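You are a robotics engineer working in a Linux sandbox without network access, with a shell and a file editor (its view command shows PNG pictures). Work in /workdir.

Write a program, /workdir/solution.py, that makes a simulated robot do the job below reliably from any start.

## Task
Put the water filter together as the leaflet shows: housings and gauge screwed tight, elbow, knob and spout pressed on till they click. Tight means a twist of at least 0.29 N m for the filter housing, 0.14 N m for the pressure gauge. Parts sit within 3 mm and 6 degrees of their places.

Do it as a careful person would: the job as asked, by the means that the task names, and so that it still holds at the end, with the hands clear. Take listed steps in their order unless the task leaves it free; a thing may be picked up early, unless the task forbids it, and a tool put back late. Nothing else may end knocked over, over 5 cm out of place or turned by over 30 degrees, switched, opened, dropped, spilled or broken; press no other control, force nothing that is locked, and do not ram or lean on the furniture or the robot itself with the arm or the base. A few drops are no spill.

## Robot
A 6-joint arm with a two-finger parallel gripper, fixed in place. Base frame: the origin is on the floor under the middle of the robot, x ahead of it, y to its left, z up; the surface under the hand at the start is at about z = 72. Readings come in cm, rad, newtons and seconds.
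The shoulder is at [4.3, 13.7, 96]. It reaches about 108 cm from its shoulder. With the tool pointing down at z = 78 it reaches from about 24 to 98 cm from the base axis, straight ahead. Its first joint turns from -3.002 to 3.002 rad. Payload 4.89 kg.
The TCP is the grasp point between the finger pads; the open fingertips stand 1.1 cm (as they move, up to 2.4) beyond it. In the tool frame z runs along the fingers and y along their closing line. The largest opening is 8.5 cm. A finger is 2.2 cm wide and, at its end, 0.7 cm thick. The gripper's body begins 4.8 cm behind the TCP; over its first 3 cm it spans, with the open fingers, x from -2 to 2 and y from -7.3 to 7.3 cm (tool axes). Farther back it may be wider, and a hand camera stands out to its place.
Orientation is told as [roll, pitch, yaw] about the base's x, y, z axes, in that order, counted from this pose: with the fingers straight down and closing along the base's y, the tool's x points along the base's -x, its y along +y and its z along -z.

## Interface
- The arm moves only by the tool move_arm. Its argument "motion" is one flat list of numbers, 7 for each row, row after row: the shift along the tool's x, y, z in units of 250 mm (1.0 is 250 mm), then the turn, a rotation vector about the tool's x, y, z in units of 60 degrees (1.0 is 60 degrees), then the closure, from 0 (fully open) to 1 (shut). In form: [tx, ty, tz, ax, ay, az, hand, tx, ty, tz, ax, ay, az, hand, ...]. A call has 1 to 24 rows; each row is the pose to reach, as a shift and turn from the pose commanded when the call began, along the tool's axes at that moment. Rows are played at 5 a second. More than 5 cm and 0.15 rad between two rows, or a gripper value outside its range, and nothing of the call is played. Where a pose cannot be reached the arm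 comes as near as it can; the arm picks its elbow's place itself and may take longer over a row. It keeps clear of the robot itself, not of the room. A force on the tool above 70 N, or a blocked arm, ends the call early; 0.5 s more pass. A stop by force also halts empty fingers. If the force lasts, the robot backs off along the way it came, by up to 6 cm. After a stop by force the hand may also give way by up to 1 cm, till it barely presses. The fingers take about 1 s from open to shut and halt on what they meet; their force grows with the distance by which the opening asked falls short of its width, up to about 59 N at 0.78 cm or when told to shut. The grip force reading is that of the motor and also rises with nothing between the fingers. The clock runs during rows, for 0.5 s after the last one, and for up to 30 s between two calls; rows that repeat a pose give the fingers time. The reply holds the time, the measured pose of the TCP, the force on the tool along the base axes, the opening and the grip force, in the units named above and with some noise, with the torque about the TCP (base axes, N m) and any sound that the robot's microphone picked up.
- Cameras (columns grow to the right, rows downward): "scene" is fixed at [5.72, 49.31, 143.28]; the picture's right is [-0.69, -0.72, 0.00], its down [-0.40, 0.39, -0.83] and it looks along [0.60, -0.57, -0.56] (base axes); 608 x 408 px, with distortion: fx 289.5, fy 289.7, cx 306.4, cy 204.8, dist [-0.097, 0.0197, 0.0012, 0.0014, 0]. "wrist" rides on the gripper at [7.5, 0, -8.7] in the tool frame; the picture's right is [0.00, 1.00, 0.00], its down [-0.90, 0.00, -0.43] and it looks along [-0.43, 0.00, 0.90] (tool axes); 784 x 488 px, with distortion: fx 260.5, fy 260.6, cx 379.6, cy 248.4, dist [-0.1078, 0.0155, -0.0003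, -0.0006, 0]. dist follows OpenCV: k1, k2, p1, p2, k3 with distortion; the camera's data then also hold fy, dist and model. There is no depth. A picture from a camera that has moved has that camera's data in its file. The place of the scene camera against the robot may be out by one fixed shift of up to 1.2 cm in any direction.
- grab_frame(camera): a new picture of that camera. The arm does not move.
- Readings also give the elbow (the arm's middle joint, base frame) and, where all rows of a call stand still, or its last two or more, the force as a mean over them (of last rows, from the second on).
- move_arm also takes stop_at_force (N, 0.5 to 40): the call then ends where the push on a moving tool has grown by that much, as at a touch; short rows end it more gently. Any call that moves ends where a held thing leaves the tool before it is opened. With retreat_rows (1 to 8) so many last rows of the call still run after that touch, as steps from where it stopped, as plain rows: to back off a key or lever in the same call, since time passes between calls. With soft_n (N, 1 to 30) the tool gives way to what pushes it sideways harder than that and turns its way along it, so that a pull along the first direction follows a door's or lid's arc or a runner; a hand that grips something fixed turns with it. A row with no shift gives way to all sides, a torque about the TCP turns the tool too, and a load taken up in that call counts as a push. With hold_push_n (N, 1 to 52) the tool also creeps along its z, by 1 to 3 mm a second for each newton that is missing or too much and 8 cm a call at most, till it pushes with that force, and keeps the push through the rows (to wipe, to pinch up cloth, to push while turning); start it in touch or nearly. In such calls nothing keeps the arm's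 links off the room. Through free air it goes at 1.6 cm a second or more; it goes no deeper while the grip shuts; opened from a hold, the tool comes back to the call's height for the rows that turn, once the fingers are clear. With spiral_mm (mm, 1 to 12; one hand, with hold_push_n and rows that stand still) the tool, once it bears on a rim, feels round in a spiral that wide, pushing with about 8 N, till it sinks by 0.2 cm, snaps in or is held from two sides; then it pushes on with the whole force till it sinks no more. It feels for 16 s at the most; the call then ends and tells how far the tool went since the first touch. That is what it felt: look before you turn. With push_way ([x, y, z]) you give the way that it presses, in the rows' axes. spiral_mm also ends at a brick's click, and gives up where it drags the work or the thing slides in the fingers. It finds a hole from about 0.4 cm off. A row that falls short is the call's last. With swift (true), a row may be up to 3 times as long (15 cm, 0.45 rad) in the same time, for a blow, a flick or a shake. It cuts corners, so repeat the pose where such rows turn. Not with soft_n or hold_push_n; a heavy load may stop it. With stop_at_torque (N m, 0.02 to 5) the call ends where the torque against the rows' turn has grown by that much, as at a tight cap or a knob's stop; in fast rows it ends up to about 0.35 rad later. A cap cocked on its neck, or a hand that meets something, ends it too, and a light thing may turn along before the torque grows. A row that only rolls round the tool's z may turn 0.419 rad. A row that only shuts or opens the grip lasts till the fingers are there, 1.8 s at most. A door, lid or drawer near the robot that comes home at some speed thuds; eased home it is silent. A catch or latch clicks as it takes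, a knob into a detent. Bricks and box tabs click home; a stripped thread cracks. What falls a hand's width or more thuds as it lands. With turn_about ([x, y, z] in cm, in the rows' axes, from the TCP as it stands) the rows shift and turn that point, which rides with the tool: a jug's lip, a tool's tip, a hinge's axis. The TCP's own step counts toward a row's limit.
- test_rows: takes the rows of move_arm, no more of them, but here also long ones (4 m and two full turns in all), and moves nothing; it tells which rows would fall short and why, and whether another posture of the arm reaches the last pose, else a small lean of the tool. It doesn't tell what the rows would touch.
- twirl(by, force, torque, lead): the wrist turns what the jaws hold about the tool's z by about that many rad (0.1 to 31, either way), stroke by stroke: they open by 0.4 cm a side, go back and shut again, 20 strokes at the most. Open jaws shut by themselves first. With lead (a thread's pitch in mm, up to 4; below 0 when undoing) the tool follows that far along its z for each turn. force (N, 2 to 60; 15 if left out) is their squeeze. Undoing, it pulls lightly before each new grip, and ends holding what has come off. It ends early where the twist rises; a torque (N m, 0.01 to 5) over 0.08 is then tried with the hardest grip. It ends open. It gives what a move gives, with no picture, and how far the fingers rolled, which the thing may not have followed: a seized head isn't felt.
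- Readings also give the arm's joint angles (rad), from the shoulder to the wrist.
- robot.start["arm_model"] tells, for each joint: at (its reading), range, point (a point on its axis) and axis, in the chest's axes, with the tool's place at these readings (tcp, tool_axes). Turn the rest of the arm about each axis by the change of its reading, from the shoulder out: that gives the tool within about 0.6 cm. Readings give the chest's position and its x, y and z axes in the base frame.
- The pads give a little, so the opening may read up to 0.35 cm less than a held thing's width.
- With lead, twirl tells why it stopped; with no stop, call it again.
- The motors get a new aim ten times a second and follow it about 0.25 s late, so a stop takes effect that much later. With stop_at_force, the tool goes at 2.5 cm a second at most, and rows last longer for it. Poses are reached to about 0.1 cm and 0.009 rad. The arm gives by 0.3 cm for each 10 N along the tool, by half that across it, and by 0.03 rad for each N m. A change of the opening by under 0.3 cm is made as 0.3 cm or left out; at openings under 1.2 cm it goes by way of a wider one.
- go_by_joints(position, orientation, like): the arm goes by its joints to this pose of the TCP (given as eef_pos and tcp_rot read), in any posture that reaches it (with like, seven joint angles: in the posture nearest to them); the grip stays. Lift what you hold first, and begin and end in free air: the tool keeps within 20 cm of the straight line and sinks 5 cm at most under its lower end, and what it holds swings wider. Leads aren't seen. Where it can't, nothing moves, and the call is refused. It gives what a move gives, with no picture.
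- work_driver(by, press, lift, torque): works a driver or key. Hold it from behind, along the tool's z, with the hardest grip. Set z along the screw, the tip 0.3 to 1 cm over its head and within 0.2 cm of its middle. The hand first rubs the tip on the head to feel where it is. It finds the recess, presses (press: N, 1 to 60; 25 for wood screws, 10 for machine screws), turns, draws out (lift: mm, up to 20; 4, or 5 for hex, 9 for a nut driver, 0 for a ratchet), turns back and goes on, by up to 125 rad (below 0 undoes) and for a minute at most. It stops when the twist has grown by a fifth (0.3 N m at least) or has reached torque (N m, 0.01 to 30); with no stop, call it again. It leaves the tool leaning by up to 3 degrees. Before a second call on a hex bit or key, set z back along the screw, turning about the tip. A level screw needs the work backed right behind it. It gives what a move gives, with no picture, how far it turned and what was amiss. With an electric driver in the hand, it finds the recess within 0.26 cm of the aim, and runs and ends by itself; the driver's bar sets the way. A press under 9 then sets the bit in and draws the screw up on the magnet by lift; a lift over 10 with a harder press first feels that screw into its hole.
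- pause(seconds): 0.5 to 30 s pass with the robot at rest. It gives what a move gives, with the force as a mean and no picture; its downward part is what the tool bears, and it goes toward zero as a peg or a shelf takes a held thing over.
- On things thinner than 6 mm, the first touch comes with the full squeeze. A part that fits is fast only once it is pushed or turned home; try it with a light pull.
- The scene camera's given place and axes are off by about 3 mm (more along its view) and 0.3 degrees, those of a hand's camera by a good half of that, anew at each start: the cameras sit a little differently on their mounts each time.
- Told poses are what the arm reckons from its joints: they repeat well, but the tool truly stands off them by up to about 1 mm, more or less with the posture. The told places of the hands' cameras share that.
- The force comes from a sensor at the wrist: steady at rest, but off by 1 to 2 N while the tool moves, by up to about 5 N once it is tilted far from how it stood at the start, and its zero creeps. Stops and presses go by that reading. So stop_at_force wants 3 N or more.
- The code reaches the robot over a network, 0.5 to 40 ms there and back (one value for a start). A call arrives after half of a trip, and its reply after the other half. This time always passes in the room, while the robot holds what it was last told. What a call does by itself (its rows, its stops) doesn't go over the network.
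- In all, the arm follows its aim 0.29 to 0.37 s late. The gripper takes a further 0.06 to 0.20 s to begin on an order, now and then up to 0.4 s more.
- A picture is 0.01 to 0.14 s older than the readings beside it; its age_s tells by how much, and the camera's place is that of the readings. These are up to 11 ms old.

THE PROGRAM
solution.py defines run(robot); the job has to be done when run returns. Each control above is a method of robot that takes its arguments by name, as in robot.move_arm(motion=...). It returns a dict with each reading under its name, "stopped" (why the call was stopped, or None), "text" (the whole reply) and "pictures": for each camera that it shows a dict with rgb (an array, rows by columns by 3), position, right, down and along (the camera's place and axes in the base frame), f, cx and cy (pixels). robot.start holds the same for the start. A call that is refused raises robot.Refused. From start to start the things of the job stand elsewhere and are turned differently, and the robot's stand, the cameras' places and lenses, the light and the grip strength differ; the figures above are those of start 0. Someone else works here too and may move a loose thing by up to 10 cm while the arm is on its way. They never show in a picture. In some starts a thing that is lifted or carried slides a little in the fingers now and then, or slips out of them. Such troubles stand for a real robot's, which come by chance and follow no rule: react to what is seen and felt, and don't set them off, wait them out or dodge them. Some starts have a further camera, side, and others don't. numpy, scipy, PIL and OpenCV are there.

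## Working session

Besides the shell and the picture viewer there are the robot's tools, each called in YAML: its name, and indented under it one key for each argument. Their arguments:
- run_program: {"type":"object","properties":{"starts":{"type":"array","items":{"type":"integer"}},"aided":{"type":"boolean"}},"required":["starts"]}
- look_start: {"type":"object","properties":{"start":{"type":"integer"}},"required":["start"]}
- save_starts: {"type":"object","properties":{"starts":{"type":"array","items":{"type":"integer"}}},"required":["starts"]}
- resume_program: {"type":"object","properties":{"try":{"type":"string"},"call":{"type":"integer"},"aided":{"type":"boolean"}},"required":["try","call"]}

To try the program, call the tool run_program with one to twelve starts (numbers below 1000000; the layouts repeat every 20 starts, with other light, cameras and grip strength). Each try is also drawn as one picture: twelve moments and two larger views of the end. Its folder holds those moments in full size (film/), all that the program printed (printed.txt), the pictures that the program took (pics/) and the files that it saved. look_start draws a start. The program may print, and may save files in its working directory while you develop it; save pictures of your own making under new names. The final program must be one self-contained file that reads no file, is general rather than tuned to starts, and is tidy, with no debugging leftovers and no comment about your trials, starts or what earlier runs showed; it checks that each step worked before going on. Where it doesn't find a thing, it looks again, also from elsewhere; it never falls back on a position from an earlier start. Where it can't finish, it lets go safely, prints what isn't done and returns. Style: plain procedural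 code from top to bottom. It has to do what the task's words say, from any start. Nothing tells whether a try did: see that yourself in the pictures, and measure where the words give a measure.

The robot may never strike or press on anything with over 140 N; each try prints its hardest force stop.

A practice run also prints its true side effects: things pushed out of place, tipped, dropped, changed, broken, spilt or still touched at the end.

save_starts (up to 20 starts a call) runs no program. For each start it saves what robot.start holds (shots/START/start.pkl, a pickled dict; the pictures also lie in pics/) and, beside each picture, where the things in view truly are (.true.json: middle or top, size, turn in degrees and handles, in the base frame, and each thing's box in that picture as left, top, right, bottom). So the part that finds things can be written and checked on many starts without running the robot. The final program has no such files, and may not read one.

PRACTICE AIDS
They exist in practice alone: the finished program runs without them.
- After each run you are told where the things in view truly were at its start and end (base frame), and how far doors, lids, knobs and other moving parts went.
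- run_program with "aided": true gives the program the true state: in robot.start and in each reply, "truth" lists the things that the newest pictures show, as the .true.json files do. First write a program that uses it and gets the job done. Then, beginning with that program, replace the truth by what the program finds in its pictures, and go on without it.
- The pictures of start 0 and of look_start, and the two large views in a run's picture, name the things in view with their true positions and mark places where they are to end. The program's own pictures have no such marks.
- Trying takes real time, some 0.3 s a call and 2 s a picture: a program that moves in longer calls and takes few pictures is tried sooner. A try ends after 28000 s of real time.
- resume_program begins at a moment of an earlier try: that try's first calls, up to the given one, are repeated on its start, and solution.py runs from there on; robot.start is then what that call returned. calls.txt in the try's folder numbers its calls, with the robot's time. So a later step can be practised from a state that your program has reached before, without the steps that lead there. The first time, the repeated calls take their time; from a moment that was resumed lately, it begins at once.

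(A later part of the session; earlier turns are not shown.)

```bash
cd /workdir; ./L 028_start0 | cut -c1-190 | grep -v SEEN | head -230
```

```text
/workdir/runs/028_start0
WITHDRAW call 1 held None
SURVEY 39s base [81.63 14.86] -0.68 ([81.6, 14.9, 75.4], -91.0) mount [-0.04 0.14 -0.19] [-0.01 0.11 0.01]
   soft1.91 knob2.19 elbo2.33 hous2.35 hous1.63 hous1.52 carb2.11 seal2.08 seal1.97 seal1.85 sedi1.61 gaug1.22 spou1.40
STEP 0 seal call 34 cpu 40
PLAN 0.0s hold [-1.79 1.79 0.25] cost 0.03 tilt 0 spin 47 -> [84.43 23.62 80.00] tilt 0 spin 14
PLAN 0.1s hold [-2.34 0.97 0.25] cost 0.04 tilt 0 spin 68 -> [84.43 23.62 80.00] tilt 0 spin 7
PLAN 0.1s hold [-2.53 0.00 0.25] cost 0.06 tilt 0 spin 89 -> [84.43 23.62 80.00] tilt 0 spin 14
INSPECT 1s seal c[68.65 35.39 73.59] tilt 0.3 head 1.0 ERR[-0.05 -0.01 -0.01] ttilt 0.0 tyaw -87.0 merit 2.17 sup 0.62 agr 0.78 [17, 18, 19]
PLAN 0.1s hold [-2.34 0.97 0.25] cost 0.05 tilt 0 spin 68 -> [84.43 23.62 80.00] tilt 0 spin 7
HOVER True seal c[68.65 35.40 73.61] tilt 0.5 head 0.7 ERR[-0.05 0.00 0.01] ttilt 0.0 tyaw -87.0 sup 0.61 20
REF seal c[68.68 35.41 73.62] tilt 0.5 head 1.0 ERR[0.08 0.01 -0.08] ttilt 0.0 tyaw -87.0
GRIP 22 kept seal c[84.45 23.64 80.26] tilt 0.3 head -60.3 ERR[-0.05 -0.06 -0.04] ttilt 0.0 tyaw -148.0
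STEP 1 seal call 72 cpu 41
PLAN 0.0s hold [-2.34 0.97 0.25] cost 0.04 tilt 0 spin 68 -> [84.33 14.82 80.00] tilt 0 spin 7
PLAN 0.1s hold [-2.53 0.00 0.25] cost 0.06 tilt 0 spin 89 -> [84.33 14.82 80.00] tilt 0 spin -1
INSPECT 1s seal c[68.34 42.52 73.60] tilt 0.3 head 0.6 ERR[-0.06 0.02 -0.00] ttilt 0.0 tyaw -87.0 merit 2.19 sup 0.65 agr 0.78 [23, 24, 25]
PLAN 0.0s hold [-2.34 0.97 0.25] cost 0.04 tilt 0 spin 68 -> [84.33 14.82 80.00] tilt 0 spin 7
HOVER True seal c[68.34 42.53 73.61] tilt 0.4 head 0.1 ERR[-0.06 0.03 0.01] ttilt 0.0 tyaw -87.0 sup 0.64 26
REF seal c[68.37 42.54 73.64] tilt 0.4 head 0.5 ERR[0.07 -0.06 -0.06] ttilt 0.0 tyaw -87.0
GRIP 28 kept seal c[84.33 14.84 80.26] tilt 0.4 head -60.9 ERR[0.03 -0.06 -0.04] ttilt 1.0 tyaw -148.0
STEP 2 seal call 110 cpu 43
INSPECT 1s seal c[68.00 49.64 73.62] tilt 0.8 head 0.8 ERR[0.00 0.04 0.02] ttilt 0.0 tyaw -87.0 merit 2.12 sup 0.67 agr 0.79 [29, 30, 31]
PLAN 0.0s hold [-0.00 -2.53 0.25] cost 0.03 tilt 0 spin 1 -> [84.22 6.03 80.00] tilt 1 spin -1
HOVER True seal c[68.01 49.64 73.62] tilt 0.8 head 2.1 ERR[0.01 0.04 0.02] ttilt 0.0 tyaw -87.0 sup 0.64 32
REF seal c[68.01 49.74 73.63] tilt 0.8 head 0.8 ERR[-0.19 0.04 -0.07] ttilt 2.0 tyaw -91.0
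GRIP 34 kept seal c[84.17 6.00 80.29] tilt 0.2 head -0.6 ERR[-0.13 0.00 -0.11] ttilt 1.0 tyaw -92.0
STEP 3 sediment call 149 cpu 44
INSPECT 1s sediment c[78.48 -8.32 77.76] tilt 0.1 head -0.1 ERR[-0.02 -0.02 -0.04] ttilt 0.0 tyaw -18.0 merit 1.63 sup 0.67 agr 0.61 [35, 36, 37]
PLAN 0.1s hold [0.00 0.00 8.40] cost 0.00 tilt 0 spin -16 -> [84.43 23.62 77.05] tilt 0 spin 14
HOVER True sediment c[78.48 -8.33 77.74] tilt 0.1 head -0.1 ERR[-0.02 -0.03 -0.06] ttilt 0.0 tyaw -18.0 sup 0.68 38
REF sediment c[78.45 -8.34 77.75] tilt 0.1 head -0.1 ERR[-0.05 -0.04 -0.15] ttilt 0.0 tyaw -18.0
GRIP 40 kept sediment c[84.39 23.61 85.32] tilt 0.2 head 29.5 ERR[-0.01 -0.09 -0.08] ttilt 0.0 tyaw 12.0
STEP 4 carbon call 184 cpu 45
INSPECT 1s carbon c[72.80 -20.70 77.82] tilt 0.1 head 0.2 ERR[-0.00 -0.00 0.02] ttilt 0.0 tyaw -150.0 merit 1.94 sup 0.67 agr 0.77 [41, 42, 43]
PLAN 0.1s hold [0.00 0.00 8.40] cost 0.00 tilt 0 spin -31 -> [84.33 14.82 77.05] tilt 0 spin -2
HOVER True carbon c[72.79 -20.72 77.79] tilt 0.1 head 0.5 ERR[-0.01 -0.02 -0.01] ttilt 0.0 tyaw -150.0 sup 0.69 44
REF carbon c[72.81 -20.74 77.81] tilt 0.2 head 0.3 ERR[0.01 -0.04 -0.09] ttilt 0.0 tyaw -150.0
GRIP 46 kept carbon c[84.35 14.74 85.28] tilt 0.2 head 29.1 ERR[0.05 -0.06 -0.02] ttilt 0.0 tyaw -122.0
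STEP 5 softener call 215 cpu 47
INSPECT 1s softener c[67.86 21.33 77.20] tilt 0.1 head -0.3 ERR[-0.04 0.03 0.00] ttilt 0.0 tyaw 59.0 merit 1.89 sup 0.66 agr 0.73 [47, 48, 49]
PLAN 0.1s hold [0.00 0.00 8.40] cost 0.01 tilt 0 spin 14 -> [84.22 6.03 77.05] tilt 0 spin -1
HOVER True softener c[67.88 21.31 77.17] tilt 0.1 head -0.7 ERR[-0.02 0.01 -0.03] ttilt 0.0 tyaw 59.0 sup 0.71 50
REF softener c[67.88 21.29 77.18] tilt 0.1 head -0.3 ERR[-0.02 -0.01 -0.12] ttilt 0.0 tyaw 59.0
GRIP 52 kept softener c[84.24 5.98 85.30] tilt 0.2 head -15.7 ERR[0.04 -0.02 -0.10] ttilt 1.0 tyaw 43.0
STEP 6 housing call 246 cpu 48
PLAN none 0.2s
PLAN 0.2s hold [0.00 0.00 9.30] cost 0.36 tilt 35 spin -68 -> [56.00 18.50 72.00] tilt 54 spin -16
PLAN none 0.1s
PLAN none 1.4s
PLAN 0.2s hold [0.00 0.00 9.30] cost 0.68 tilt 0 spin 16 -> [50.00 12.95 74.80] tilt 1 spin -90
PLAN 3.2s hold [0.00 0.00 9.30] cost 0.01 tilt 0 spin 14 -> [84.43 23.62 76.90] tilt 0 spin 14
MOUTH 0.063
INSPECT 1s housing c[76.30 42.86 79.01] tilt 0.1 head 0.5 ERR[-0.10 -0.04 0.01] ttilt 0.0 tyaw -87.0 merit 1.56 sup 0.50 agr 0.64 [53, 54, 55]
PLAN 3.1s hold [0.00 0.00 9.30] cost 0.01 tilt 0 spin 14 -> [84.43 23.62 76.90] tilt 0 spin 13
HOVER True housing c[76.28 42.86 78.97] tilt 0.1 head 0.9 ERR[-0.12 -0.04 -0.03] ttilt 0.0 tyaw -87.0 sup 0.51 56
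REF housing c[76.28 42.86 79.00] tilt 0.2 head 0.5 ERR[-0.02 -0.04 -0.10] ttilt 0.0 tyaw -87.0
GRIP 58 kept housing c[84.40 23.59 95.30] tilt 0.2 head -0.7 ERR[-0.10 -0.01 -0.10] ttilt 0.0 tyaw -89.0
TURNED 1084
STEP 7 housing call 318 cpu 58
PLAN none 0.2s
PLAN 0.2s hold [0.00 0.00 9.30] cost 0.36 tilt 35 spin -68 -> [56.00 18.50 72.00] tilt 54 spin -16
PLAN none 0.1s
PLAN none 1.7s
PLAN 0.1s hold [0.00 0.00 9.30] cost 0.13 tilt 15 spin 16 -> [50.00 12.95 74.80] tilt 15 spin -90
MOUTH 0.036
INSPECT 1s housing c[56.40 21.34 74.72] tilt 90.8 head 22.5 ERR[0.00 0.04 -0.08] ttilt 90.0 tyaw -161.0 merit 2.43 sup 0.76 agr 0.92 [59, 60, 61]
PLAN none 0.2s
PLAN 0.2s hold [0.00 0.00 9.30] cost 0.36 tilt 35 spin -68 -> [56.00 18.50 72.00] tilt 56 spin -16
HOVER True housing c[56.40 21.34 74.74] tilt 90.6 head 22.4 ERR[-0.00 0.04 -0.06] ttilt 90.0 tyaw -161.0 sup 0.75 62
REF housing c[56.28 21.29 74.78] tilt 90.7 head 22.5 ERR[-0.02 0.09 -0.02] ttilt 90.0 tyaw -158.0
GRIP 64 kept housing c[55.97 18.49 81.43] tilt 0.4 head 74.1 ERR[0.07 -0.01 -0.07] ttilt 1.0 tyaw 166.0
MOUTH 0.037
INSPECT 1s housing c[55.91 18.41 78.35] tilt 0.4 head 73.2 ERR[-0.09 0.01 -0.05] ttilt 0.0 tyaw 165.0 merit 2.02 sup 0.68 agr 0.88 [65, 66, 67]
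PLAN 3.5s hold [0.00 0.00 9.30] cost 0.01 tilt 0 spin -1 -> [84.33 14.82 76.90] tilt 0 spin 30
HOVER True housing c[55.90 18.42 78.32] tilt 0.4 head 72.3 ERR[-0.10 0.02 -0.08] ttilt 0.0 tyaw 165.0 sup 0.65 68
REF housing c[55.91 18.41 78.33] tilt 0.4 head 73.3 ERR[-0.09 0.01 -0.07] ttilt 0.0 tyaw 165.0
GRIP 70 kept housing c[84.36 14.85 95.24] tilt 0.3 head 104.3 ERR[-0.04 -0.05 -0.06] ttilt 1.0 tyaw -164.0
TURNED 1080
STEP 8 housing call 416 cpu 66
MOUTH 0.079
INSPECT 1s housing c[77.65 50.04 75.39] tilt 91.4 head 106.1 ERR[-0.05 0.04 0.09] ttilt 90.0 tyaw -75.0 merit 2.32 sup 0.76 agr 0.84 [71, 72, 73]
PLAN none 0.1s
PLAN none 1.8s
PLAN 0.1s hold [0.00 0.00 9.30] cost 0.13 tilt 15 spin 16 -> [56.00 12.95 74.80] tilt 15 spin -90
HOVER True housing c[77.67 50.01 75.36] tilt 91.7 head 106.0 ERR[-0.03 0.01 0.06] ttilt 90.0 tyaw -75.0 sup 0.74 74
REF housing c[77.65 50.03 75.40] tilt 91.6 head 106.0 ERR[-0.05 -0.07 -0.00] ttilt 90.0 tyaw -74.0
GRIP 76 kept housing c[55.98 6.44 77.81] tilt 89.9 head -0.1 ERR[-0.02 0.04 0.01] ttilt 88.0 tyaw 170.0
MOUTH 0.030
INSPECT 1s housing c[56.40 6.54 74.77] tilt 90.8 head -0.2 ERR[-0.00 0.04 -0.03] ttilt 90.0 tyaw 180.0 merit 2.44 sup 0.74 agr 0.91 [77, 78, 79]
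PLAN none 0.2s
PLAN 0.2s hold [0.00 0.00 9.30] cost 0.36 tilt 35 spin -90 -> [56.00 18.50 72.00] tilt 56 spin -16
HOVER True housing c[56.39 6.56 74.77] tilt 90.2 head -0.4 ERR[-0.01 0.06 -0.03] ttilt 90.0 tyaw 180.0 sup 0.75 80
REF housing c[56.36 6.54 74.77] tilt 90.1 head -0.3 ERR[-0.04 0.04 -0.03] ttilt 90.0 tyaw 179.0
GRIP 82 kept housing c[55.99 18.43 81.45] tilt 0.1 head 74.1 ERR[-0.01 -0.07 -0.05] ttilt 0.0 tyaw 166.0
MOUTH 0.039
INSPECT 1s housing c[56.05 18.61 78.34] tilt 0.0 head 73.7 ERR[-0.05 0.01 -0.06] ttilt 0.0 tyaw 167.0 merit 2.01 sup 0.67 agr 0.88 [83, 84, 85]
PLAN 3.5s hold [0.00 0.00 9.30] cost 0.01 tilt 0 spin -1 -> [84.22 6.03 76.90] tilt 0 spin -30
HOVER True housing c[56.03 18.61 78.30] tilt 0.0 head 73.5 ERR[-0.07 0.01 -0.10] ttilt 0.0 tyaw 167.0 sup 0.66 86
REF housing c[56.00 18.57 78.31] tilt 0.1 head 73.7 ERR[-0.10 -0.03 -0.09] ttilt 0.0 tyaw 167.0
GRIP 88 kept housing c[84.12 5.99 95.22] tilt 0.1 head 44.3 ERR[-0.08 -0.01 -0.08] ttilt 0.0 tyaw 137.0
TURNED 1078
STEP 9 gauge call 542 cpu 76
INSPECT 1s gauge c[87.62 -20.69 73.37] tilt 59.6 head 70.2 ERR[0.02 -0.09 -0.23] ttilt 60.0 tyaw 65.0 merit 1.18 sup 0.43 agr 0.43 [89, 90, 91]
PLAN none 0.0s
PLAN 0.4s hold [0.00 0.00 2.40] cost 2.07 tilt 26 spin 144 -> [52.00 12.50 72.00] tilt 56 spin -0
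HOVER True gauge c[87.53 -20.67 73.54] tilt 58.7 head 71.1 ERR[-0.07 -0.07 -0.06] ttilt 60.0 tyaw 65.0 sup 0.47 92
REF gauge c[87.53 -20.61 73.56] tilt 58.9 head 70.8 ERR[-0.07 -0.01 -0.04] ttilt 60.0 tyaw 64.0
GRIP 94 kept gauge c[52.03 12.51 76.72] tilt 0.2 head -60.4 ERR[-0.07 0.01 -0.08] ttilt 2.0 tyaw -72.0
INSPECT 1s gauge c[52.01 12.49 73.68] tilt 0.3 head -60.1 ERR[0.01 -0.01 -0.02] ttilt 0.0 tyaw -72.0 merit 2.02 sup 0.68 agr 0.66 [95, 96, 97]
PLAN 2.1s hold [0.00 0.00 2.40] cost 0.04 tilt 12 spin -1 -> [77.18 19.31 76.50] tilt 12 spin -1
HOVER True gauge c[52.03 12.48 73.70] tilt 0.3 head -59.7 ERR[0.03 -0.02 0.00] ttilt 0.0 tyaw -72.0 sup 0.69 98
REF gauge c[52.03 12.50 73.70] tilt 0.2 head -60.1 ERR[0.03 0.00 -0.00] ttilt 0.0 tyaw -72.0
GRIP 100 kept gauge c[77.17 19.27 79.78] tilt 0.2 head -60.6 ERR[-0.03 -0.03 -0.02] ttilt 0.0 tyaw -73.0
TURNED 1434
STEP 10 knob call 668 cpu 81
INSPECT 1s knob c[67.44 -7.61 73.69] tilt 0.0 head -0.0 ERR[0.04 -0.01 -0.01] ttilt 0.0 tyaw -1.0 merit 2.18 sup 0.58 agr 0.80 [101, 102, 103]
PLAN 1.1s hold [0.00 0.00 1.30] cost 0.42 tilt 12 spin 104 -> [77.07 10.51 75.95] tilt 12 spin -1
HOVER True knob c[67.45 -7.59 73.68] tilt 0.0 head -0.0 ERR[0.05 0.01 -0.02] ttilt 0.0 tyaw -1.0 sup 0.56 104
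REF knob c[67.42 -7.59 73.72] tilt 0.2 head 0.0 ERR[0.02 0.01 0.02] ttilt 0.0 tyaw -1.0
GRIP 106 CHANGED from knob c[77.08 10.48 79.16] tilt 0.2 head -105.6 ERR[-0.02 -0.02 -0.04] ttilt 0.0 tyaw -107.0 to knob c[77.60 10.47 78.42] tilt 4.0 head -105.5 ERR[0.50 -0.03 -0.78] ttil
PRINT Step 11: the knob does not click
WITHDRAW call 728 held knob
GRIP 107 CHANGED from knob c[67.45 -7.59 76.74] tilt 0.1 head -0.2 ERR[-0.25 0.81 -1.96] ttilt 32.0 tyaw -2.0 to knob c[67.39 -7.35 77.87] tilt 4.5 head -0.2 ERR[-0.31 1.05 -0.83] ttilt 32.0
SURVEY 18s base [81.56 14.85] -0.89 ([81.5, 14.9, 75.4], -91.0) mount [-0.01 0.15 -0.18] [0.02 0.10 -0.03]
   knob2.13 elbo2.29 spou1.18
STEP 10 knob call 777 cpu 102
INSPECT 1s knob c[67.73 -7.70 73.70] tilt 0.0 head -0.0 ERR[0.03 -0.00 -0.40] ttilt 20.0 tyaw 3.0 merit 1.94 sup 0.49 agr 0.73 [123, 124, 125]
PLAN 0.9s hold [0.00 0.00 1.30] cost 0.35 tilt 12 spin -76 -> [76.99 10.52 75.95] tilt 12 spin -2
HOVER True knob c[67.73 -7.74 73.70] tilt 0.0 head -0.0 ERR[0.03 -0.04 -0.40] ttilt 20.0 tyaw 3.0 sup 0.50 126
REF knob c[67.68 -7.77 73.71] tilt 0.1 head -0.1 ERR[-0.02 -0.07 -0.39] ttilt 19.0 tyaw 0.0
GRIP 128 kept knob c[77.00 10.53 79.22] tilt 0.2 head 74.2 ERR[0.00 -0.07 -0.38] ttilt 19.0 tyaw 74.0
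PRINT Step 11: the knob does not click
WITHDRAW call 872 held knob
GRIP 129 CHANGED from knob c[67.69 -7.73 76.75] tilt 0.2 head -0.3 ERR[-0.01 -0.13 -1.25] ttilt 16.0 tyaw 0.0 to knob c[67.68 -7.68 77.60] tilt 3.9 head -0.2 ERR[-0.02 -0.08 -0.40] ttilt 16.
SURVEY 18s base [81.56 14.86] -0.82 ([81.5, 14.9, 75.4], -91.0) mount [-0.00 0.18 -0.16] [0.07 0.10 -0.10]
   knob2.12 elbo2.29 spou1.17
STEP 10 knob call 923 cpu 123
INSPECT 1s knob c[67.76 -7.74 73.70] tilt 0.0 head -0.0 ERR[-0.04 0.06 -0.40] ttilt 21.0 tyaw 6.0 merit 1.92 sup 0.48 agr 0.73 [145, 146, 147]
PLAN 1.0s hold [0.00 0.00 1.30] cost 0.35 tilt 12 spin -76 -> [77.00 10.52 75.95] tilt 12 spin -2
HOVER True knob c[67.77 -7.80 73.71] tilt 0.0 head -0.1 ERR[-0.03 0.00 -0.39] ttilt 21.0 tyaw 6.0 sup 0.47 148
REF knob c[67.75 -7.77 73.70] tilt 0.1 head -0.1 ERR[0.05 -0.07 -0.50] ttilt 21.0 tyaw 2.0
GRIP 150 kept knob c[77.00 10.50 79.18] tilt 0.2 head 74.3 ERR[0.10 -0.10 -0.52] ttilt 20.0 tyaw 76.0
PRINT Step 11: the knob does not click
WITHDRAW call 992 held knob
GRIP 151 CHANGED from knob c[67.77 -7.89 76.68] tilt 0.3 head 0.0 ERR[-0.03 -0.19 -0.92] ttilt 6.0 tyaw 0.0 to knob c[67.73 -7.73 77.10] tilt 2.6 head 0.0 ERR[-0.07 -0.03 -0.50] ttilt 6.0 ty
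SURVEY 20s base [81.55 14.84] -1.13 ([81.5, 14.9, 75.4], -91.0) mount [0.03 0.16 -0.19] [0.03 -0.03 0.08]
   knob2.13 elbo2.34 spou1.11
STEP 10 knob call 1046 cpu 145
INSPECT 1s knob c[67.68 -7.74 73.70] tilt 0.0 head -0.0 ERR[-0.02 -0.14 -0.40] ttilt 19.0 tyaw 1.0 merit 1.94 sup 0.49 agr 0.73 [167, 168, 169]
PLAN 1.0s hold [0.00 0.00 1.30] cost 0.42 tilt 12 spin 104 -> [76.96 10.52 75.95] tilt 12 spin -2
HOVER True knob c[67.66 -7.72 73.70] tilt 0.0 head -0.0 ERR[-0.04 -0.12 -0.40] ttilt 19.0 tyaw 1.0 sup 0.55 170
REF knob c[67.73 -7.71 73.76] tilt 0.2 head -0.1 ERR[0.03 -0.11 -0.34] ttilt 19.0 tyaw 1.0
GRIP 172 CHANGED from knob c[76.93 10.49 79.24] tilt 0.4 head -106.0 ERR[-0.07 -0.01 -0.36] ttilt 19.0 tyaw -105.0 to knob c[77.57 10.46 78.71] tilt 6.8 head -105.9 ERR[0.57 -0.04 -0.89] tti
PRINT Step 11: the knob does not go onto its seat
WITHDRAW call 1134 held knob
GRIP 173 kept knob c[67.65 -7.68 76.74] tilt 0.5 head 0.2 ERR[-0.15 0.62 -0.76] ttilt 12.0 tyaw 0.0
SURVEY 18s base [81.55 14.85] -1.10 ([81.5, 14.9, 75.4], -91.0) mount [-0.02 0.15 -0.18] [0.02 0.07 0.08]
   knob2.13 elbo2.32 spou1.14
STEP 10 knob call 1183 cpu 166
INSPECT 1s knob c[67.72 -8.23 73.72] tilt 0.0 head -0.0 ERR[0.02 -0.03 -0.48] ttilt 25.0 tyaw 6.0 merit 2.07 sup 0.50 agr 0.81 [189, 190, 191]
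PLAN 1.8s hold [0.00 0.00 1.30] cost 0.42 tilt 12 spin 104 -> [76.96 10.53 75.95] tilt 12 spin -2
HOVER True knob c[67.71 -8.23 73.73] tilt 0.0 head 0.0 ERR[0.01 -0.03 -0.47] ttilt 25.0 tyaw 6.0 sup 0.55 192
REF knob c[67.66 -8.23 73.77] tilt 0.2 head 0.1 ERR[0.06 -0.13 -0.43] ttilt 25.0 tyaw 1.0
GRIP 194 CHANGED from knob c[76.90 10.51 79.21] tilt 0.3 head -105.8 ERR[-0.10 0.01 -0.49] ttilt 25.0 tyaw -104.0 to knob c[77.04 10.50 78.71] tilt 4.7 head -105.7 ERR[0.04 0.00 -0.99] ttilt
PRINT Step 11: the knob does not click
WITHDRAW call 1271 held knob
GRIP 195 CHANGED from knob c[67.72 -8.31 76.77] tilt 0.2 head 0.0 ERR[-0.08 0.19 -1.33] ttilt 8.0 tyaw 2.0 to knob c[67.65 -8.01 77.15] tilt 1.1 head 0.0 ERR[-0.15 0.49 -0.95] ttilt 8.0 tyaw
PRINT Not fitted: knob, elbow, spout
```

View /workdir/runs/028_start0/film.png

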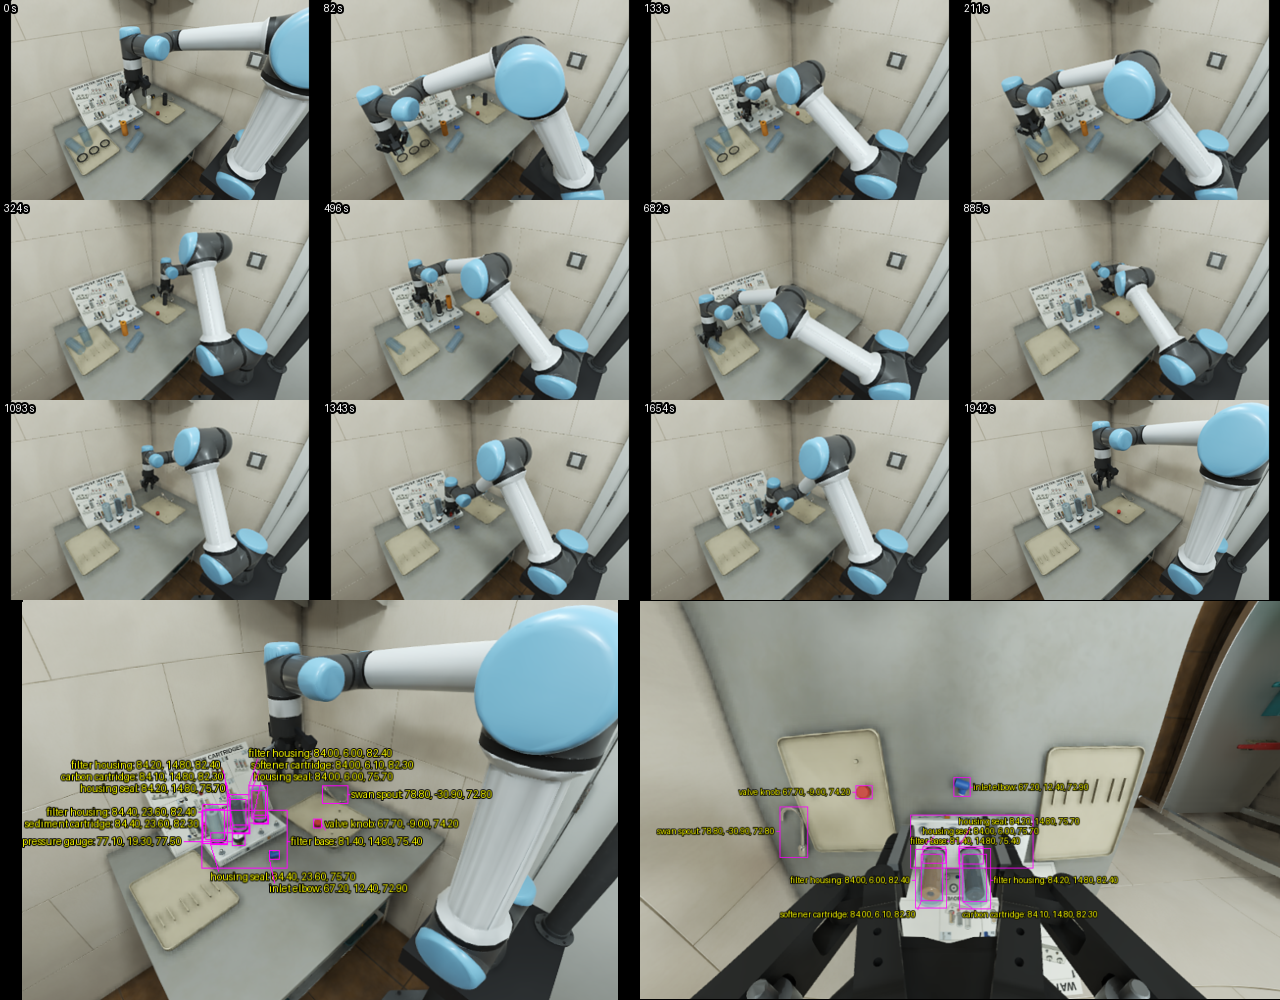

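```bash
cd /workdir && ./L 028_start1 | cut -c1-250 | grep -v '^PLAN\|^HOVER\|^MOUTH' | awk '/STEP 9/{f=1} f||/PRINT|CHANGED|SURVEY|TURNED/' 
```

```text
SURVEY 39s base [86.36 11.81] 1.78 ([86.3, 11.8, 75.4], -88.0) mount [-0.06 0.35 -0.14] [-0.02 -0.00 -0.06]
TURNED 1081
TURNED 1084
TURNED 1079
STEP 9 gauge call 547 cpu 75
INSPECT 1s gauge c[80.88 -8.41 74.32] tilt 0.0 head 0.0 ERR[-0.02 -0.01 0.02] ttilt 0.0 tyaw 38.0 merit 1.98 sup 0.74 agr 0.61 [89, 90, 91]
  SEEN 93 1.0 sup 0.45 d [-0.01 0.00 -0.03] rot 0.1
REF gauge c[80.84 -8.40 74.33] tilt 0.1 head 0.0 ERR[-0.06 -0.00 0.03] ttilt 1.0 tyaw 38.0
  SEEN 94 0.05 sup 0.51 d [0.01 0.00 0.01] rot 0.1
  SEEN 94 1.0 sup 0.60 d [-0.45 -0.00 0.53] rot -1.8
GRIP 94 kept gauge c[81.67 16.07 79.80] tilt 0.6 head -58.2 ERR[-0.03 -0.03 0.00] ttilt 0.0 tyaw -20.0
TURNED 1434
STEP 10 knob call 644 cpu 78
INSPECT 1s knob c[76.13 -20.78 73.68] tilt 0.0 head -0.0 ERR[0.03 -0.08 -0.02] ttilt 0.0 tyaw -112.0 merit 2.18 sup 0.57 agr 0.81 [95, 96, 97]
  SEEN 99 1.0 sup 0.60 d [-0.26 -0.00 0.56] rot 1.2
REF knob c[76.16 -20.77 73.67] tilt 0.0 head -0.1 ERR[0.06 -0.07 -0.03] ttilt 0.0 tyaw -112.0
  SEEN 100 0.05 sup 0.57 d [-0.00 -0.00 0.00] rot 0.0
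  SEEN 100 1.0 sup 0.59 d [-0.06 -0.00 0.10] rot -0.8
GRIP 100 kept knob c[82.01 7.27 79.20] tilt 0.1 head 46.3 ERR[0.11 -0.03 0.00] ttilt 0.0 tyaw -65.0
PRINT Step 11: the knob does not go onto its seat
WITHDRAW call 733 held knob
  SEEN 101 0.05 sup 0.59 d [-0.00 -0.00 -0.00] rot 0.0
  SEEN 101 1.0 sup 0.62 d [-0.06 0.00 0.10] rot -0.8
GRIP 101 kept knob c[76.14 -20.77 76.65] tilt 0.1 head 0.1 ERR[0.04 -0.07 -0.05] ttilt 0.0 tyaw -112.0
SURVEY 18s base [86.41 11.78] 1.46 ([86.3, 11.8, 75.4], -89.0) mount [-0.08 0.39 -0.10] [0.09 0.01 -0.02]
   knob2.21 elbo2.27 spou1.33
STEP 10 knob call 783 cpu 99
INSPECT 1s knob c[76.15 -20.74 73.66] tilt 0.0 head -0.0 ERR[0.05 -0.04 -0.04] ttilt 0.0 tyaw -112.0 merit 2.17 sup 0.55 agr 0.81 [117, 118, 119]
  SEEN 121 1.0 sup 0.58 d [-0.28 -0.00 0.56] rot 0.9
REF knob c[76.16 -20.75 73.66] tilt 0.1 head -0.0 ERR[0.06 -0.05 -0.04] ttilt 0.0 tyaw -112.0
  SEEN 122 0.05 sup 0.54 d [-0.00 -0.00 0.00] rot 0.0
  SEEN 122 1.0 sup 0.55 d [-0.05 -0.00 0.10] rot -0.5
GRIP 122 kept knob c[82.05 7.23 79.12] tilt 0.2 head 46.1 ERR[0.05 -0.07 -0.08] ttilt 0.0 tyaw -66.0
STEP 11 elbow call 823 cpu 101
INSPECT 2s elbow c[74.43 19.86 72.86] tilt 91.5 head 165.0 ERR[0.13 -0.04 -0.04] ttilt 90.0 tyaw -14.0 merit 2.21 sup 0.63 agr 0.78 [123, 124, 125]
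  SEEN 127 1.0 sup 0.39 d [-0.08 -0.00 0.17] rot -0.6
REF elbow c[74.41 19.87 72.83] tilt 91.8 head 164.9 ERR[0.11 -0.03 -0.07] ttilt 90.0 tyaw -14.0
  SEEN 128 0.05 sup 0.61 d [-0.00 -0.00 -0.00] rot -0.0
  SEEN 128 1.0 sup 0.62 d [0.02 -0.00 -0.06] rot 0.6
GRIP 128 kept elbow c[53.97 2.80 76.53] tilt 0.2 head -133.8 ERR[0.17 0.00 0.03] ttilt 2.0 tyaw 51.0
INSPECT 1s elbow c[53.85 2.86 73.58] tilt 0.0 head -131.2 ERR[0.05 0.06 -0.02] ttilt 0.0 tyaw 50.0 merit 2.19 sup 0.68 agr 0.76 [129, 130, 131]
  SEEN 133 1.0 sup 0.49 d [-0.15 -0.00 0.35] rot -2.6
REF elbow c[53.80 2.85 73.58] tilt 0.2 head -130.5 ERR[-0.00 0.15 -0.02] ttilt 1.0 tyaw 50.0
  SEEN 134 0.05 sup 0.55 d [-0.00 -0.00 0.00] rot -0.0
  SEEN 134 1.0 sup 0.57 d [-0.07 -0.00 0.11] rot -0.2
GRIP 134 kept elbow c[81.59 23.39 79.63] tilt 0.2 head 91.6 ERR[-0.01 -0.11 -0.07] ttilt 1.0 tyaw -87.0
STEP 12 spout call 914 cpu 107
INSPECT 2s spout c[94.89 -18.68 73.51] tilt 85.4 head 78.5 ERR[-0.01 0.02 0.11] ttilt 83.0 tyaw -132.0 merit 1.50 sup 0.44 agr 0.54 [135, 136, 137]
  SEEN 139 1.0 sup 0.51 d [0.08 0.00 0.17] rot -0.9
REF spout c[94.91 -18.64 73.43] tilt 84.1 head 78.5 ERR[0.11 -0.34 -0.07] ttilt 86.0 tyaw -117.0
  SEEN 140 0.05 sup 0.26 d [-0.00 0.00 -0.00] rot 0.0
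  SEEN 140 1.0 sup 0.41 d [0.16 0.00 0.08] rot 2.6
GRIP 140 kept spout c[79.72 0.44 85.05] tilt 0.3 head -178.6 ERR[0.32 -0.06 -0.15] ttilt 6.0 tyaw -87.0
PRINT Step 13: the spout does not go onto its seat
WITHDRAW call 1008 held spout
  SEEN 141 0.05 sup 0.10 d [0.00 0.00 -0.00] rot -0.1
  SEEN 141 1.0 sup 0.30 d [-0.18 0.00 -0.27] rot -0.4
GRIP 141 CHANGED from spout c[94.94 -18.60 76.47] tilt 84.2 head 78.7 ERR[0.14 -0.40 0.07] ttilt 85.0 tyaw -121.0 to spout c[94.91 -18.53 76.79] tilt 84.5 head 78.7 ERR[0.11 -0.33 0.39] ttilt 85.0 tyaw -121.0
SURVEY 12s base [86.42 11.79] 1.42 ([86.3, 11.8, 75.4], -89.0) mount [-0.02 0.43 -0.09] [0.15 -0.07 -0.13]
   spou1.29
STEP 12 spout call 1057 cpu 123
INSPECT 2s spout c[94.87 -18.37 73.60] tilt 85.8 head 83.6 ERR[-0.03 0.03 0.20] ttilt 84.0 tyaw -127.0 merit 1.45 sup 0.45 agr 0.52 [157, 158, 159]
  SEEN 161 1.0 sup 0.42 d [0.12 0.00 0.09] rot 0.7
REF spout c[94.87 -18.41 73.43] tilt 84.7 head 83.5 ERR[0.07 -0.21 0.03] ttilt 85.0 tyaw -121.0
  SEEN 162 0.05 sup 0.25 d [-0.00 -0.00 -0.00] rot -0.1
  SEEN 162 1.0 sup 0.29 d [-0.29 -0.00 0.13] rot -1.6
GRIP 162 kept spout c[79.65 0.35 84.95] tilt 0.4 head -178.5 ERR[0.45 0.65 -0.25] ttilt 9.0 tyaw -84.0
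PRINT Step 13: the spout does not click
WITHDRAW call 1109 held spout
  SEEN 163 0.05 sup 0.14 d [0.00 0.00 0.00] rot 0.0
  SEEN 163 1.0 sup 0.25 d [0.46 -0.00 0.43] rot 6.1
GRIP 163 kept spout c[94.94 -18.35 76.48] tilt 84.7 head 83.5 ERR[0.44 -0.75 -0.12] ttilt 80.0 tyaw 129.0
SURVEY 12s base [86.42 11.79] 1.41 ([86.3, 11.8, 75.4], -89.0) mount [-0.00 0.38 -0.09] [0.08 -0.11 -0.15]
   spou1.27
STEP 12 spout call 1159 cpu 139
INSPECT 2s spout c[94.45 -17.53 73.56] tilt 85.2 head 89.4 ERR[-0.05 -0.03 0.16] ttilt 83.0 tyaw -122.0 merit 1.43 sup 0.46 agr 0.51 [179, 180, 181]
  SEEN 183 1.0 sup 0.45 d [0.01 0.00 0.10] rot -0.1
REF spout c[94.48 -17.48 73.47] tilt 84.4 head 89.2 ERR[0.08 0.02 0.07] ttilt 84.0 tyaw -119.0
  SEEN 184 0.05 sup 0.25 d [0.01 0.00 0.00] rot 0.0
  SEEN 184 1.0 sup 0.31 d [-0.03 0.00 0.21] rot 1.3
GRIP 184 kept spout c[79.71 0.44 85.02] tilt 0.2 head -178.6 ERR[-0.09 0.14 -0.08] ttilt 1.0 tyaw -86.0
WITHDRAW call 1199 held None
PRINT The water filter is put together.
```

```bash
cd /workdir && ./L 028_start3 | cut -c1-200 | grep -v SEEN; awk '/^STEP 1 /{f=1} /PRINT/{if(f)exit} f' runs/028_start3/log.txt | grep -v '#   e' | tail -32 | cut -c1-170
```

```text
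/workdir/runs/028_start3
WITHDRAW call 1 held None
SURVEY 38s base [72.36 -1.55] 0.11 ([72.2, -1.6, 75.4], -90.0) mount [0.01 0.14 -0.31] [0.08 0.23 -0.24]
   soft2.08 knob2.17 elbo2.27 hous1.59 hous1.54 hous1.47 carb1.52 seal2.19 seal2.13 seal1.97 sedi1.36 gaug1.90 spou0.94
STEP 0 seal call 36 cpu 38
PLAN 0.1s hold [-2.34 0.97 0.25] cost 0.06 tilt 0 spin 68 -> [75.04 7.26 80.00] tilt 0 spin -7
PLAN 0.1s hold [-2.34 0.97 0.25] cost 0.06 tilt 0 spin 69 -> [75.04 7.26 80.00] tilt 0 spin -7
PLAN 0.1s hold [-1.79 -1.79 0.25] cost 0.07 tilt 0 spin -44 -> [75.04 7.26 80.00] tilt 0 spin 0
INSPECT 1s seal c[58.54 20.18 73.62] tilt 0.3 head 0.5 ERR[0.04 0.08 0.02] ttilt 0.0 tyaw -86.0 merit 2.21 sup 0.64 agr 0.78 [17, 18, 19]
PLAN 0.1s hold [-2.34 0.97 0.25] cost 0.06 tilt 0 spin 68 -> [75.04 7.26 80.00] tilt 0 spin -7
HOVER True seal c[58.53 20.17 73.64] tilt 0.6 head -0.3 ERR[0.03 0.07 0.04] ttilt 0.0 tyaw -86.0 sup 0.62 20
REF seal c[58.55 20.13 73.63] tilt 0.4 head 0.5 ERR[0.05 -0.07 -0.07] ttilt 0.0 tyaw -85.0
GRIP 22 kept seal c[75.01 7.27 80.22] tilt 0.2 head -74.7 ERR[-0.09 -0.03 0.02] ttilt 1.0 tyaw -161.0
STEP 1 seal call 71 cpu 40
PLAN 0.0s hold [-0.97 -2.34 0.25] cost 0.03 tilt 0 spin -21 -> [75.06 -1.54 80.00] tilt 0 spin -7
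PLAN 0.1s hold [-1.79 -1.79 0.25] cost 0.07 tilt 0 spin -44 -> [75.06 -1.54 80.00] tilt 0 spin -15
INSPECT 1s seal c[58.07 27.29 73.62] tilt 0.1 head 2.2 ERR[0.07 -0.01 0.02] ttilt 0.0 tyaw -86.0 merit 2.17 sup 0.62 agr 0.78 [23, 24, 25]
PLAN 0.0s hold [-0.97 -2.34 0.25] cost 0.03 tilt 0 spin -20 -> [75.06 -1.54 80.00] tilt 0 spin -7
HOVER True seal c[58.06 27.30 73.63] tilt 0.2 head 3.3 ERR[0.06 -0.00 0.03] ttilt 0.0 tyaw -86.0 sup 0.61 26
REF seal c[58.08 27.32 73.63] tilt 0.1 head 2.2 ERR[-0.02 0.12 -0.07] ttilt 1.0 tyaw -88.0
GRIP 28 kept seal c[75.04 -1.49 80.25] tilt 0.1 head 15.3 ERR[-0.06 0.11 -0.05] ttilt 1.0 tyaw -75.0
PRINT Step 2: the seal is not on its seat
WITHDRAW call 120 held None
SURVEY 33s base [72.36 -1.54] 0.13 ([72.2, -1.6, 75.4], -90.0) mount [0.01 0.19 -0.31] [0.14 0.22 -0.26]
   soft2.09 knob2.16 elbo2.26 hous1.58 hous1.54 hous1.48 carb1.51 seal2.04 sedi1.37 gaug1.90 spou0.92
STEP 1 seal call 160 cpu 75
INSPECT 1s seal c[57.61 34.42 73.59] tilt 0.4 head 1.8 ERR[0.01 0.02 -0.01] ttilt 0.0 tyaw -86.0 merit 2.19 sup 0.65 agr 0.78 [44, 45, 46]
PLAN 0.0s hold [-0.00 -2.53 0.25] cost 0.02 tilt 0 spin 2 -> [75.06 -1.54 80.00] tilt 0 spin -15
HOVER True seal c[57.61 34.41 73.61] tilt 0.4 head 3.2 ERR[0.01 0.01 0.01] ttilt 0.0 tyaw -86.0 sup 0.63 47
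REF seal c[57.61 34.45 73.59] tilt 0.5 head 1.8 ERR[0.01 0.15 -0.11] ttilt 0.0 tyaw -86.0
GRIP 49 kept seal c[75.13 -1.48 80.20] tilt 0.4 head -15.1 ERR[0.13 0.12 -0.10] ttilt 1.0 tyaw -103.0
PRINT Step 2: the seal is not on its seat
WITHDRAW call 204 held None
SURVEY 35s base [72.36 -1.55] 0.09 ([72.2, -1.6, 75.4], -90.0) mount [-0.02 0.15 -0.33] [0.06 0.28 -0.19]
   soft2.08 knob2.16 elbo2.26 hous1.59 hous1.53 hous1.47 carb1.52 sedi1.36 gaug1.88 spou0.92
STEP 1 seal call 241 cpu 111
PRINT Step 2: no seal is to be seen
WITHDRAW call 241 held None
SURVEY 34s base [72.37 -1.56] -0.00 ([72.2, -1.6, 75.4], -90.0) mount [0.02 0.15 -0.32] [0.07 0.16 -0.13]
   soft2.08 knob2.17 elbo2.25 hous1.60 hous1.54 hous1.49 carb1.53 sedi1.37 gaug1.89 spou0.93
STEP 1 seal call 276 cpu 144
PRINT Step 2: no seal is to be seen
WITHDRAW call 276 held None
SURVEY 35s base [72.37 -1.56] 0.08 ([72.2, -1.6, 75.4], -90.0) mount [0.01 0.17 -0.32] [0.12 0.22 -0.19]
   soft2.08 knob2.15 elbo2.26 hous1.59 hous1.53 hous1.49 carb1.54 sedi1.39 gaug1.90 spou0.92
STEP 1 seal call 308 cpu 180
PRINT Step 2: no seal is to be seen
WITHDRAW call 308 held None
PRINT Not fitted: seal, seal, sediment, carbon, softener, housing, housing, housing, gauge, knob, elbow, spout
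REF seal c[58.08 27.32 73.63] tilt 0.1 head 2.2 ERR[-0.02 0.12 -0.07] ttilt 1.0 tyaw -88.0
    #93 3  [57.21 24.90 78.84] r [0.00 0.11 -20.68] F [0.30 0.30 -0.80] M [-0.04 0.04 -0.02] w 0.8 56.7  
    #94 3  [57.20 24.99 91.04] r [0.00 0.11 -20.68] F [0.20 0.60 -0.60] M [-0.11 0.01 -0.02] w 0.8 56.6  
    #95 8  [74.75 -4.06 91.06] r [0.29 0.29 -7.56] F [0.60 0.50 -0.70] M [-0.09 0.10 0.00] w 0.8 56.9  
    #96 3  [74.80 -4.05 82.59] r [0.00 0.11 -7.62] F [0.10 1.20 -0.20] M [-0.16 0.03 0.01] w 0.8 57.2  
    #97 2  [74.80 -4.03 82.49] r [0.00 0.23 -7.62] F [0.20 0.70 -0.10] M [-0.11 0.03 0.01] w 0.8 56.8  
    pic 28
  SEEN 28 0.05 sup 0.51 d [-0.00 -0.00 -0.00] rot 0.0
  SEEN 28 1.0 sup 0.51 d [-0.05 -0.00 -0.01] rot 1.0
GRIP 28 kept seal c[75.04 -1.49 80.25] tilt 0.1 head 15.3 ERR[-0.06 0.11 -0.05] ttilt 1.0 tyaw -75.0
    #99 2  [74.80 -4.03 82.50] r [0.00 0.23 -7.62] F [0.10 0.70 -0.10] M [-0.11 0.03 0.02] w 0.8 57.0  
    #100 22 {'stop_at_force': 3.0} [74.81 -4.04 79.60] r [0.00 0.23 -7.62] F [-0.20 0.70 -0.20] M [-0.11 0.00 -0.01] w 0.8 57.3 stopped in row 22: the force on the tool c
    #101 1  [74.79 -4.13 79.60] r [-0.11 0.23 -8.14] F [-0.50 -2.40 0.00] M [-0.12 0.03 0.00] w 1.36 0.0  
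    #102 2  [74.82 -4.05 84.62] r [0.00 0.11 -8.14] F [0.20 0.50 -0.30] M [-0.10 0.02 -0.01] w 1.4 0.0  
    #103 1  [74.83 -4.05 84.62] r [0.00 0.11 -8.14] F [0.20 0.40 -0.90] M [-0.08 0.01 -0.02] w 4.89 0.0  
    #104 2  [75.04 -1.64 81.64] r [0.00 0.11 -0.11] F [0.00 0.20 -0.20] M [-0.04 0.00 0.01] w 4.89 0.0  
    #105 16 {'stop_at_force': 7.0} [75.10 -1.58 79.13] r [0.11 0.11 -0.11] F [0.70 0.20 0.90] M [-0.07 0.07 0.00] w 4.91 0.5 stopped in row 13: the force on the tool chan
    #106 1  [75.10 -1.57 82.54] r [0.11 0.00 -0.11] F [0.20 0.60 -0.50] M [-0.09 0.00 0.00] w 4.89 0.0  
    #107 2  [75.04 -1.56 90.96] r [0.11 0.00 -0.11] F [0.40 0.50 -0.60] M [-0.07 0.04 -0.02] w 4.89 0.1  
    #108 12  [75.03 -1.56 90.97] r [-0.29 -0.23 89.90] F [0.40 0.50 -0.20] M [-0.07 0.07 -0.01] w 4.89 0.0  
    #109 4  [75.01 -1.54 81.58] r [-0.34 -0.17 89.78] F [0.00 0.60 -0.40] M [-0.09 -0.03 0.00] w 4.89 0.0  
    #110 16 {'stop_at_force': 7.0} [74.99 -1.54 79.59] r [-0.23 -0.17 89.78] F [-0.10 0.50 0.50] M [-0.09 0.02 0.00] w 4.91 0.1 stopped in row 11: the force on the tool c
    #111 1  [75.00 -1.55 83.15] r [-0.40 -0.17 89.78] F [0.20 0.40 -0.50] M [-0.06 0.02 -0.02] w 4.89 0.1  
    #112 7  [75.09 -1.59 81.64] r [-0.11 -0.11 44.98] F [0.50 0.40 -0.70] M [-0.06 0.06 0.00] w 4.89 0.0  
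    #113 16 {'stop_at_force': 7.0} [74.99 -1.57 79.13] r [-0.06 0.00 45.09] F [-0.10 0.50 1.40] M [-0.05 0.04 0.02] w 4.91 0.3 stopped in row 13: the force on the tool ch
    #114 1  [75.12 -1.52 82.57] r [-0.17 -0.11 45.09] F [0.10 0.40 -0.50] M [-0.06 0.00 -0.01] w 4.89 0.0  
    #115 2  [75.06 -1.50 91.05] r [-0.17 -0.11 45.09] F [0.30 0.80 -0.90] M [-0.12 0.03 -0.02] w 4.89 0.0  
    #116 12  [75.13 -1.51 91.00] r [-0.23 0.00 -45.21] F [0.10 0.40 -0.50] M [-0.06 0.01 0.00] w 4.89 0.0  
    #117 4  [75.16 -1.51 81.65] r [-0.17 0.00 -44.98] F [0.60 0.00 -0.70] M [-0.01 0.07 0.00] w 4.89 0.0  
    #118 2  [75.05 -1.55 81.57] r [-0.11 0.00 -44.98] F [0.40 0.40 -0.20] M [-0.07 0.05 -0.01] w 4.89 0.1  
    #119 16 {'stop_at_force': 7.0} [75.11 -1.51 78.19] r [-0.11 0.00 -44.98] F [-0.40 0.80 0.70] M [-0.13 -0.02 0.00] w 4.89 0.1 stopped in row 16: the force on the tool 
    #120 1  [75.05 -1.51 81.65] r [-0.11 0.00 -44.98] F [0.40 0.50 -0.60] M [-0.09 0.07 -0.01] w 4.89 0.0  
```

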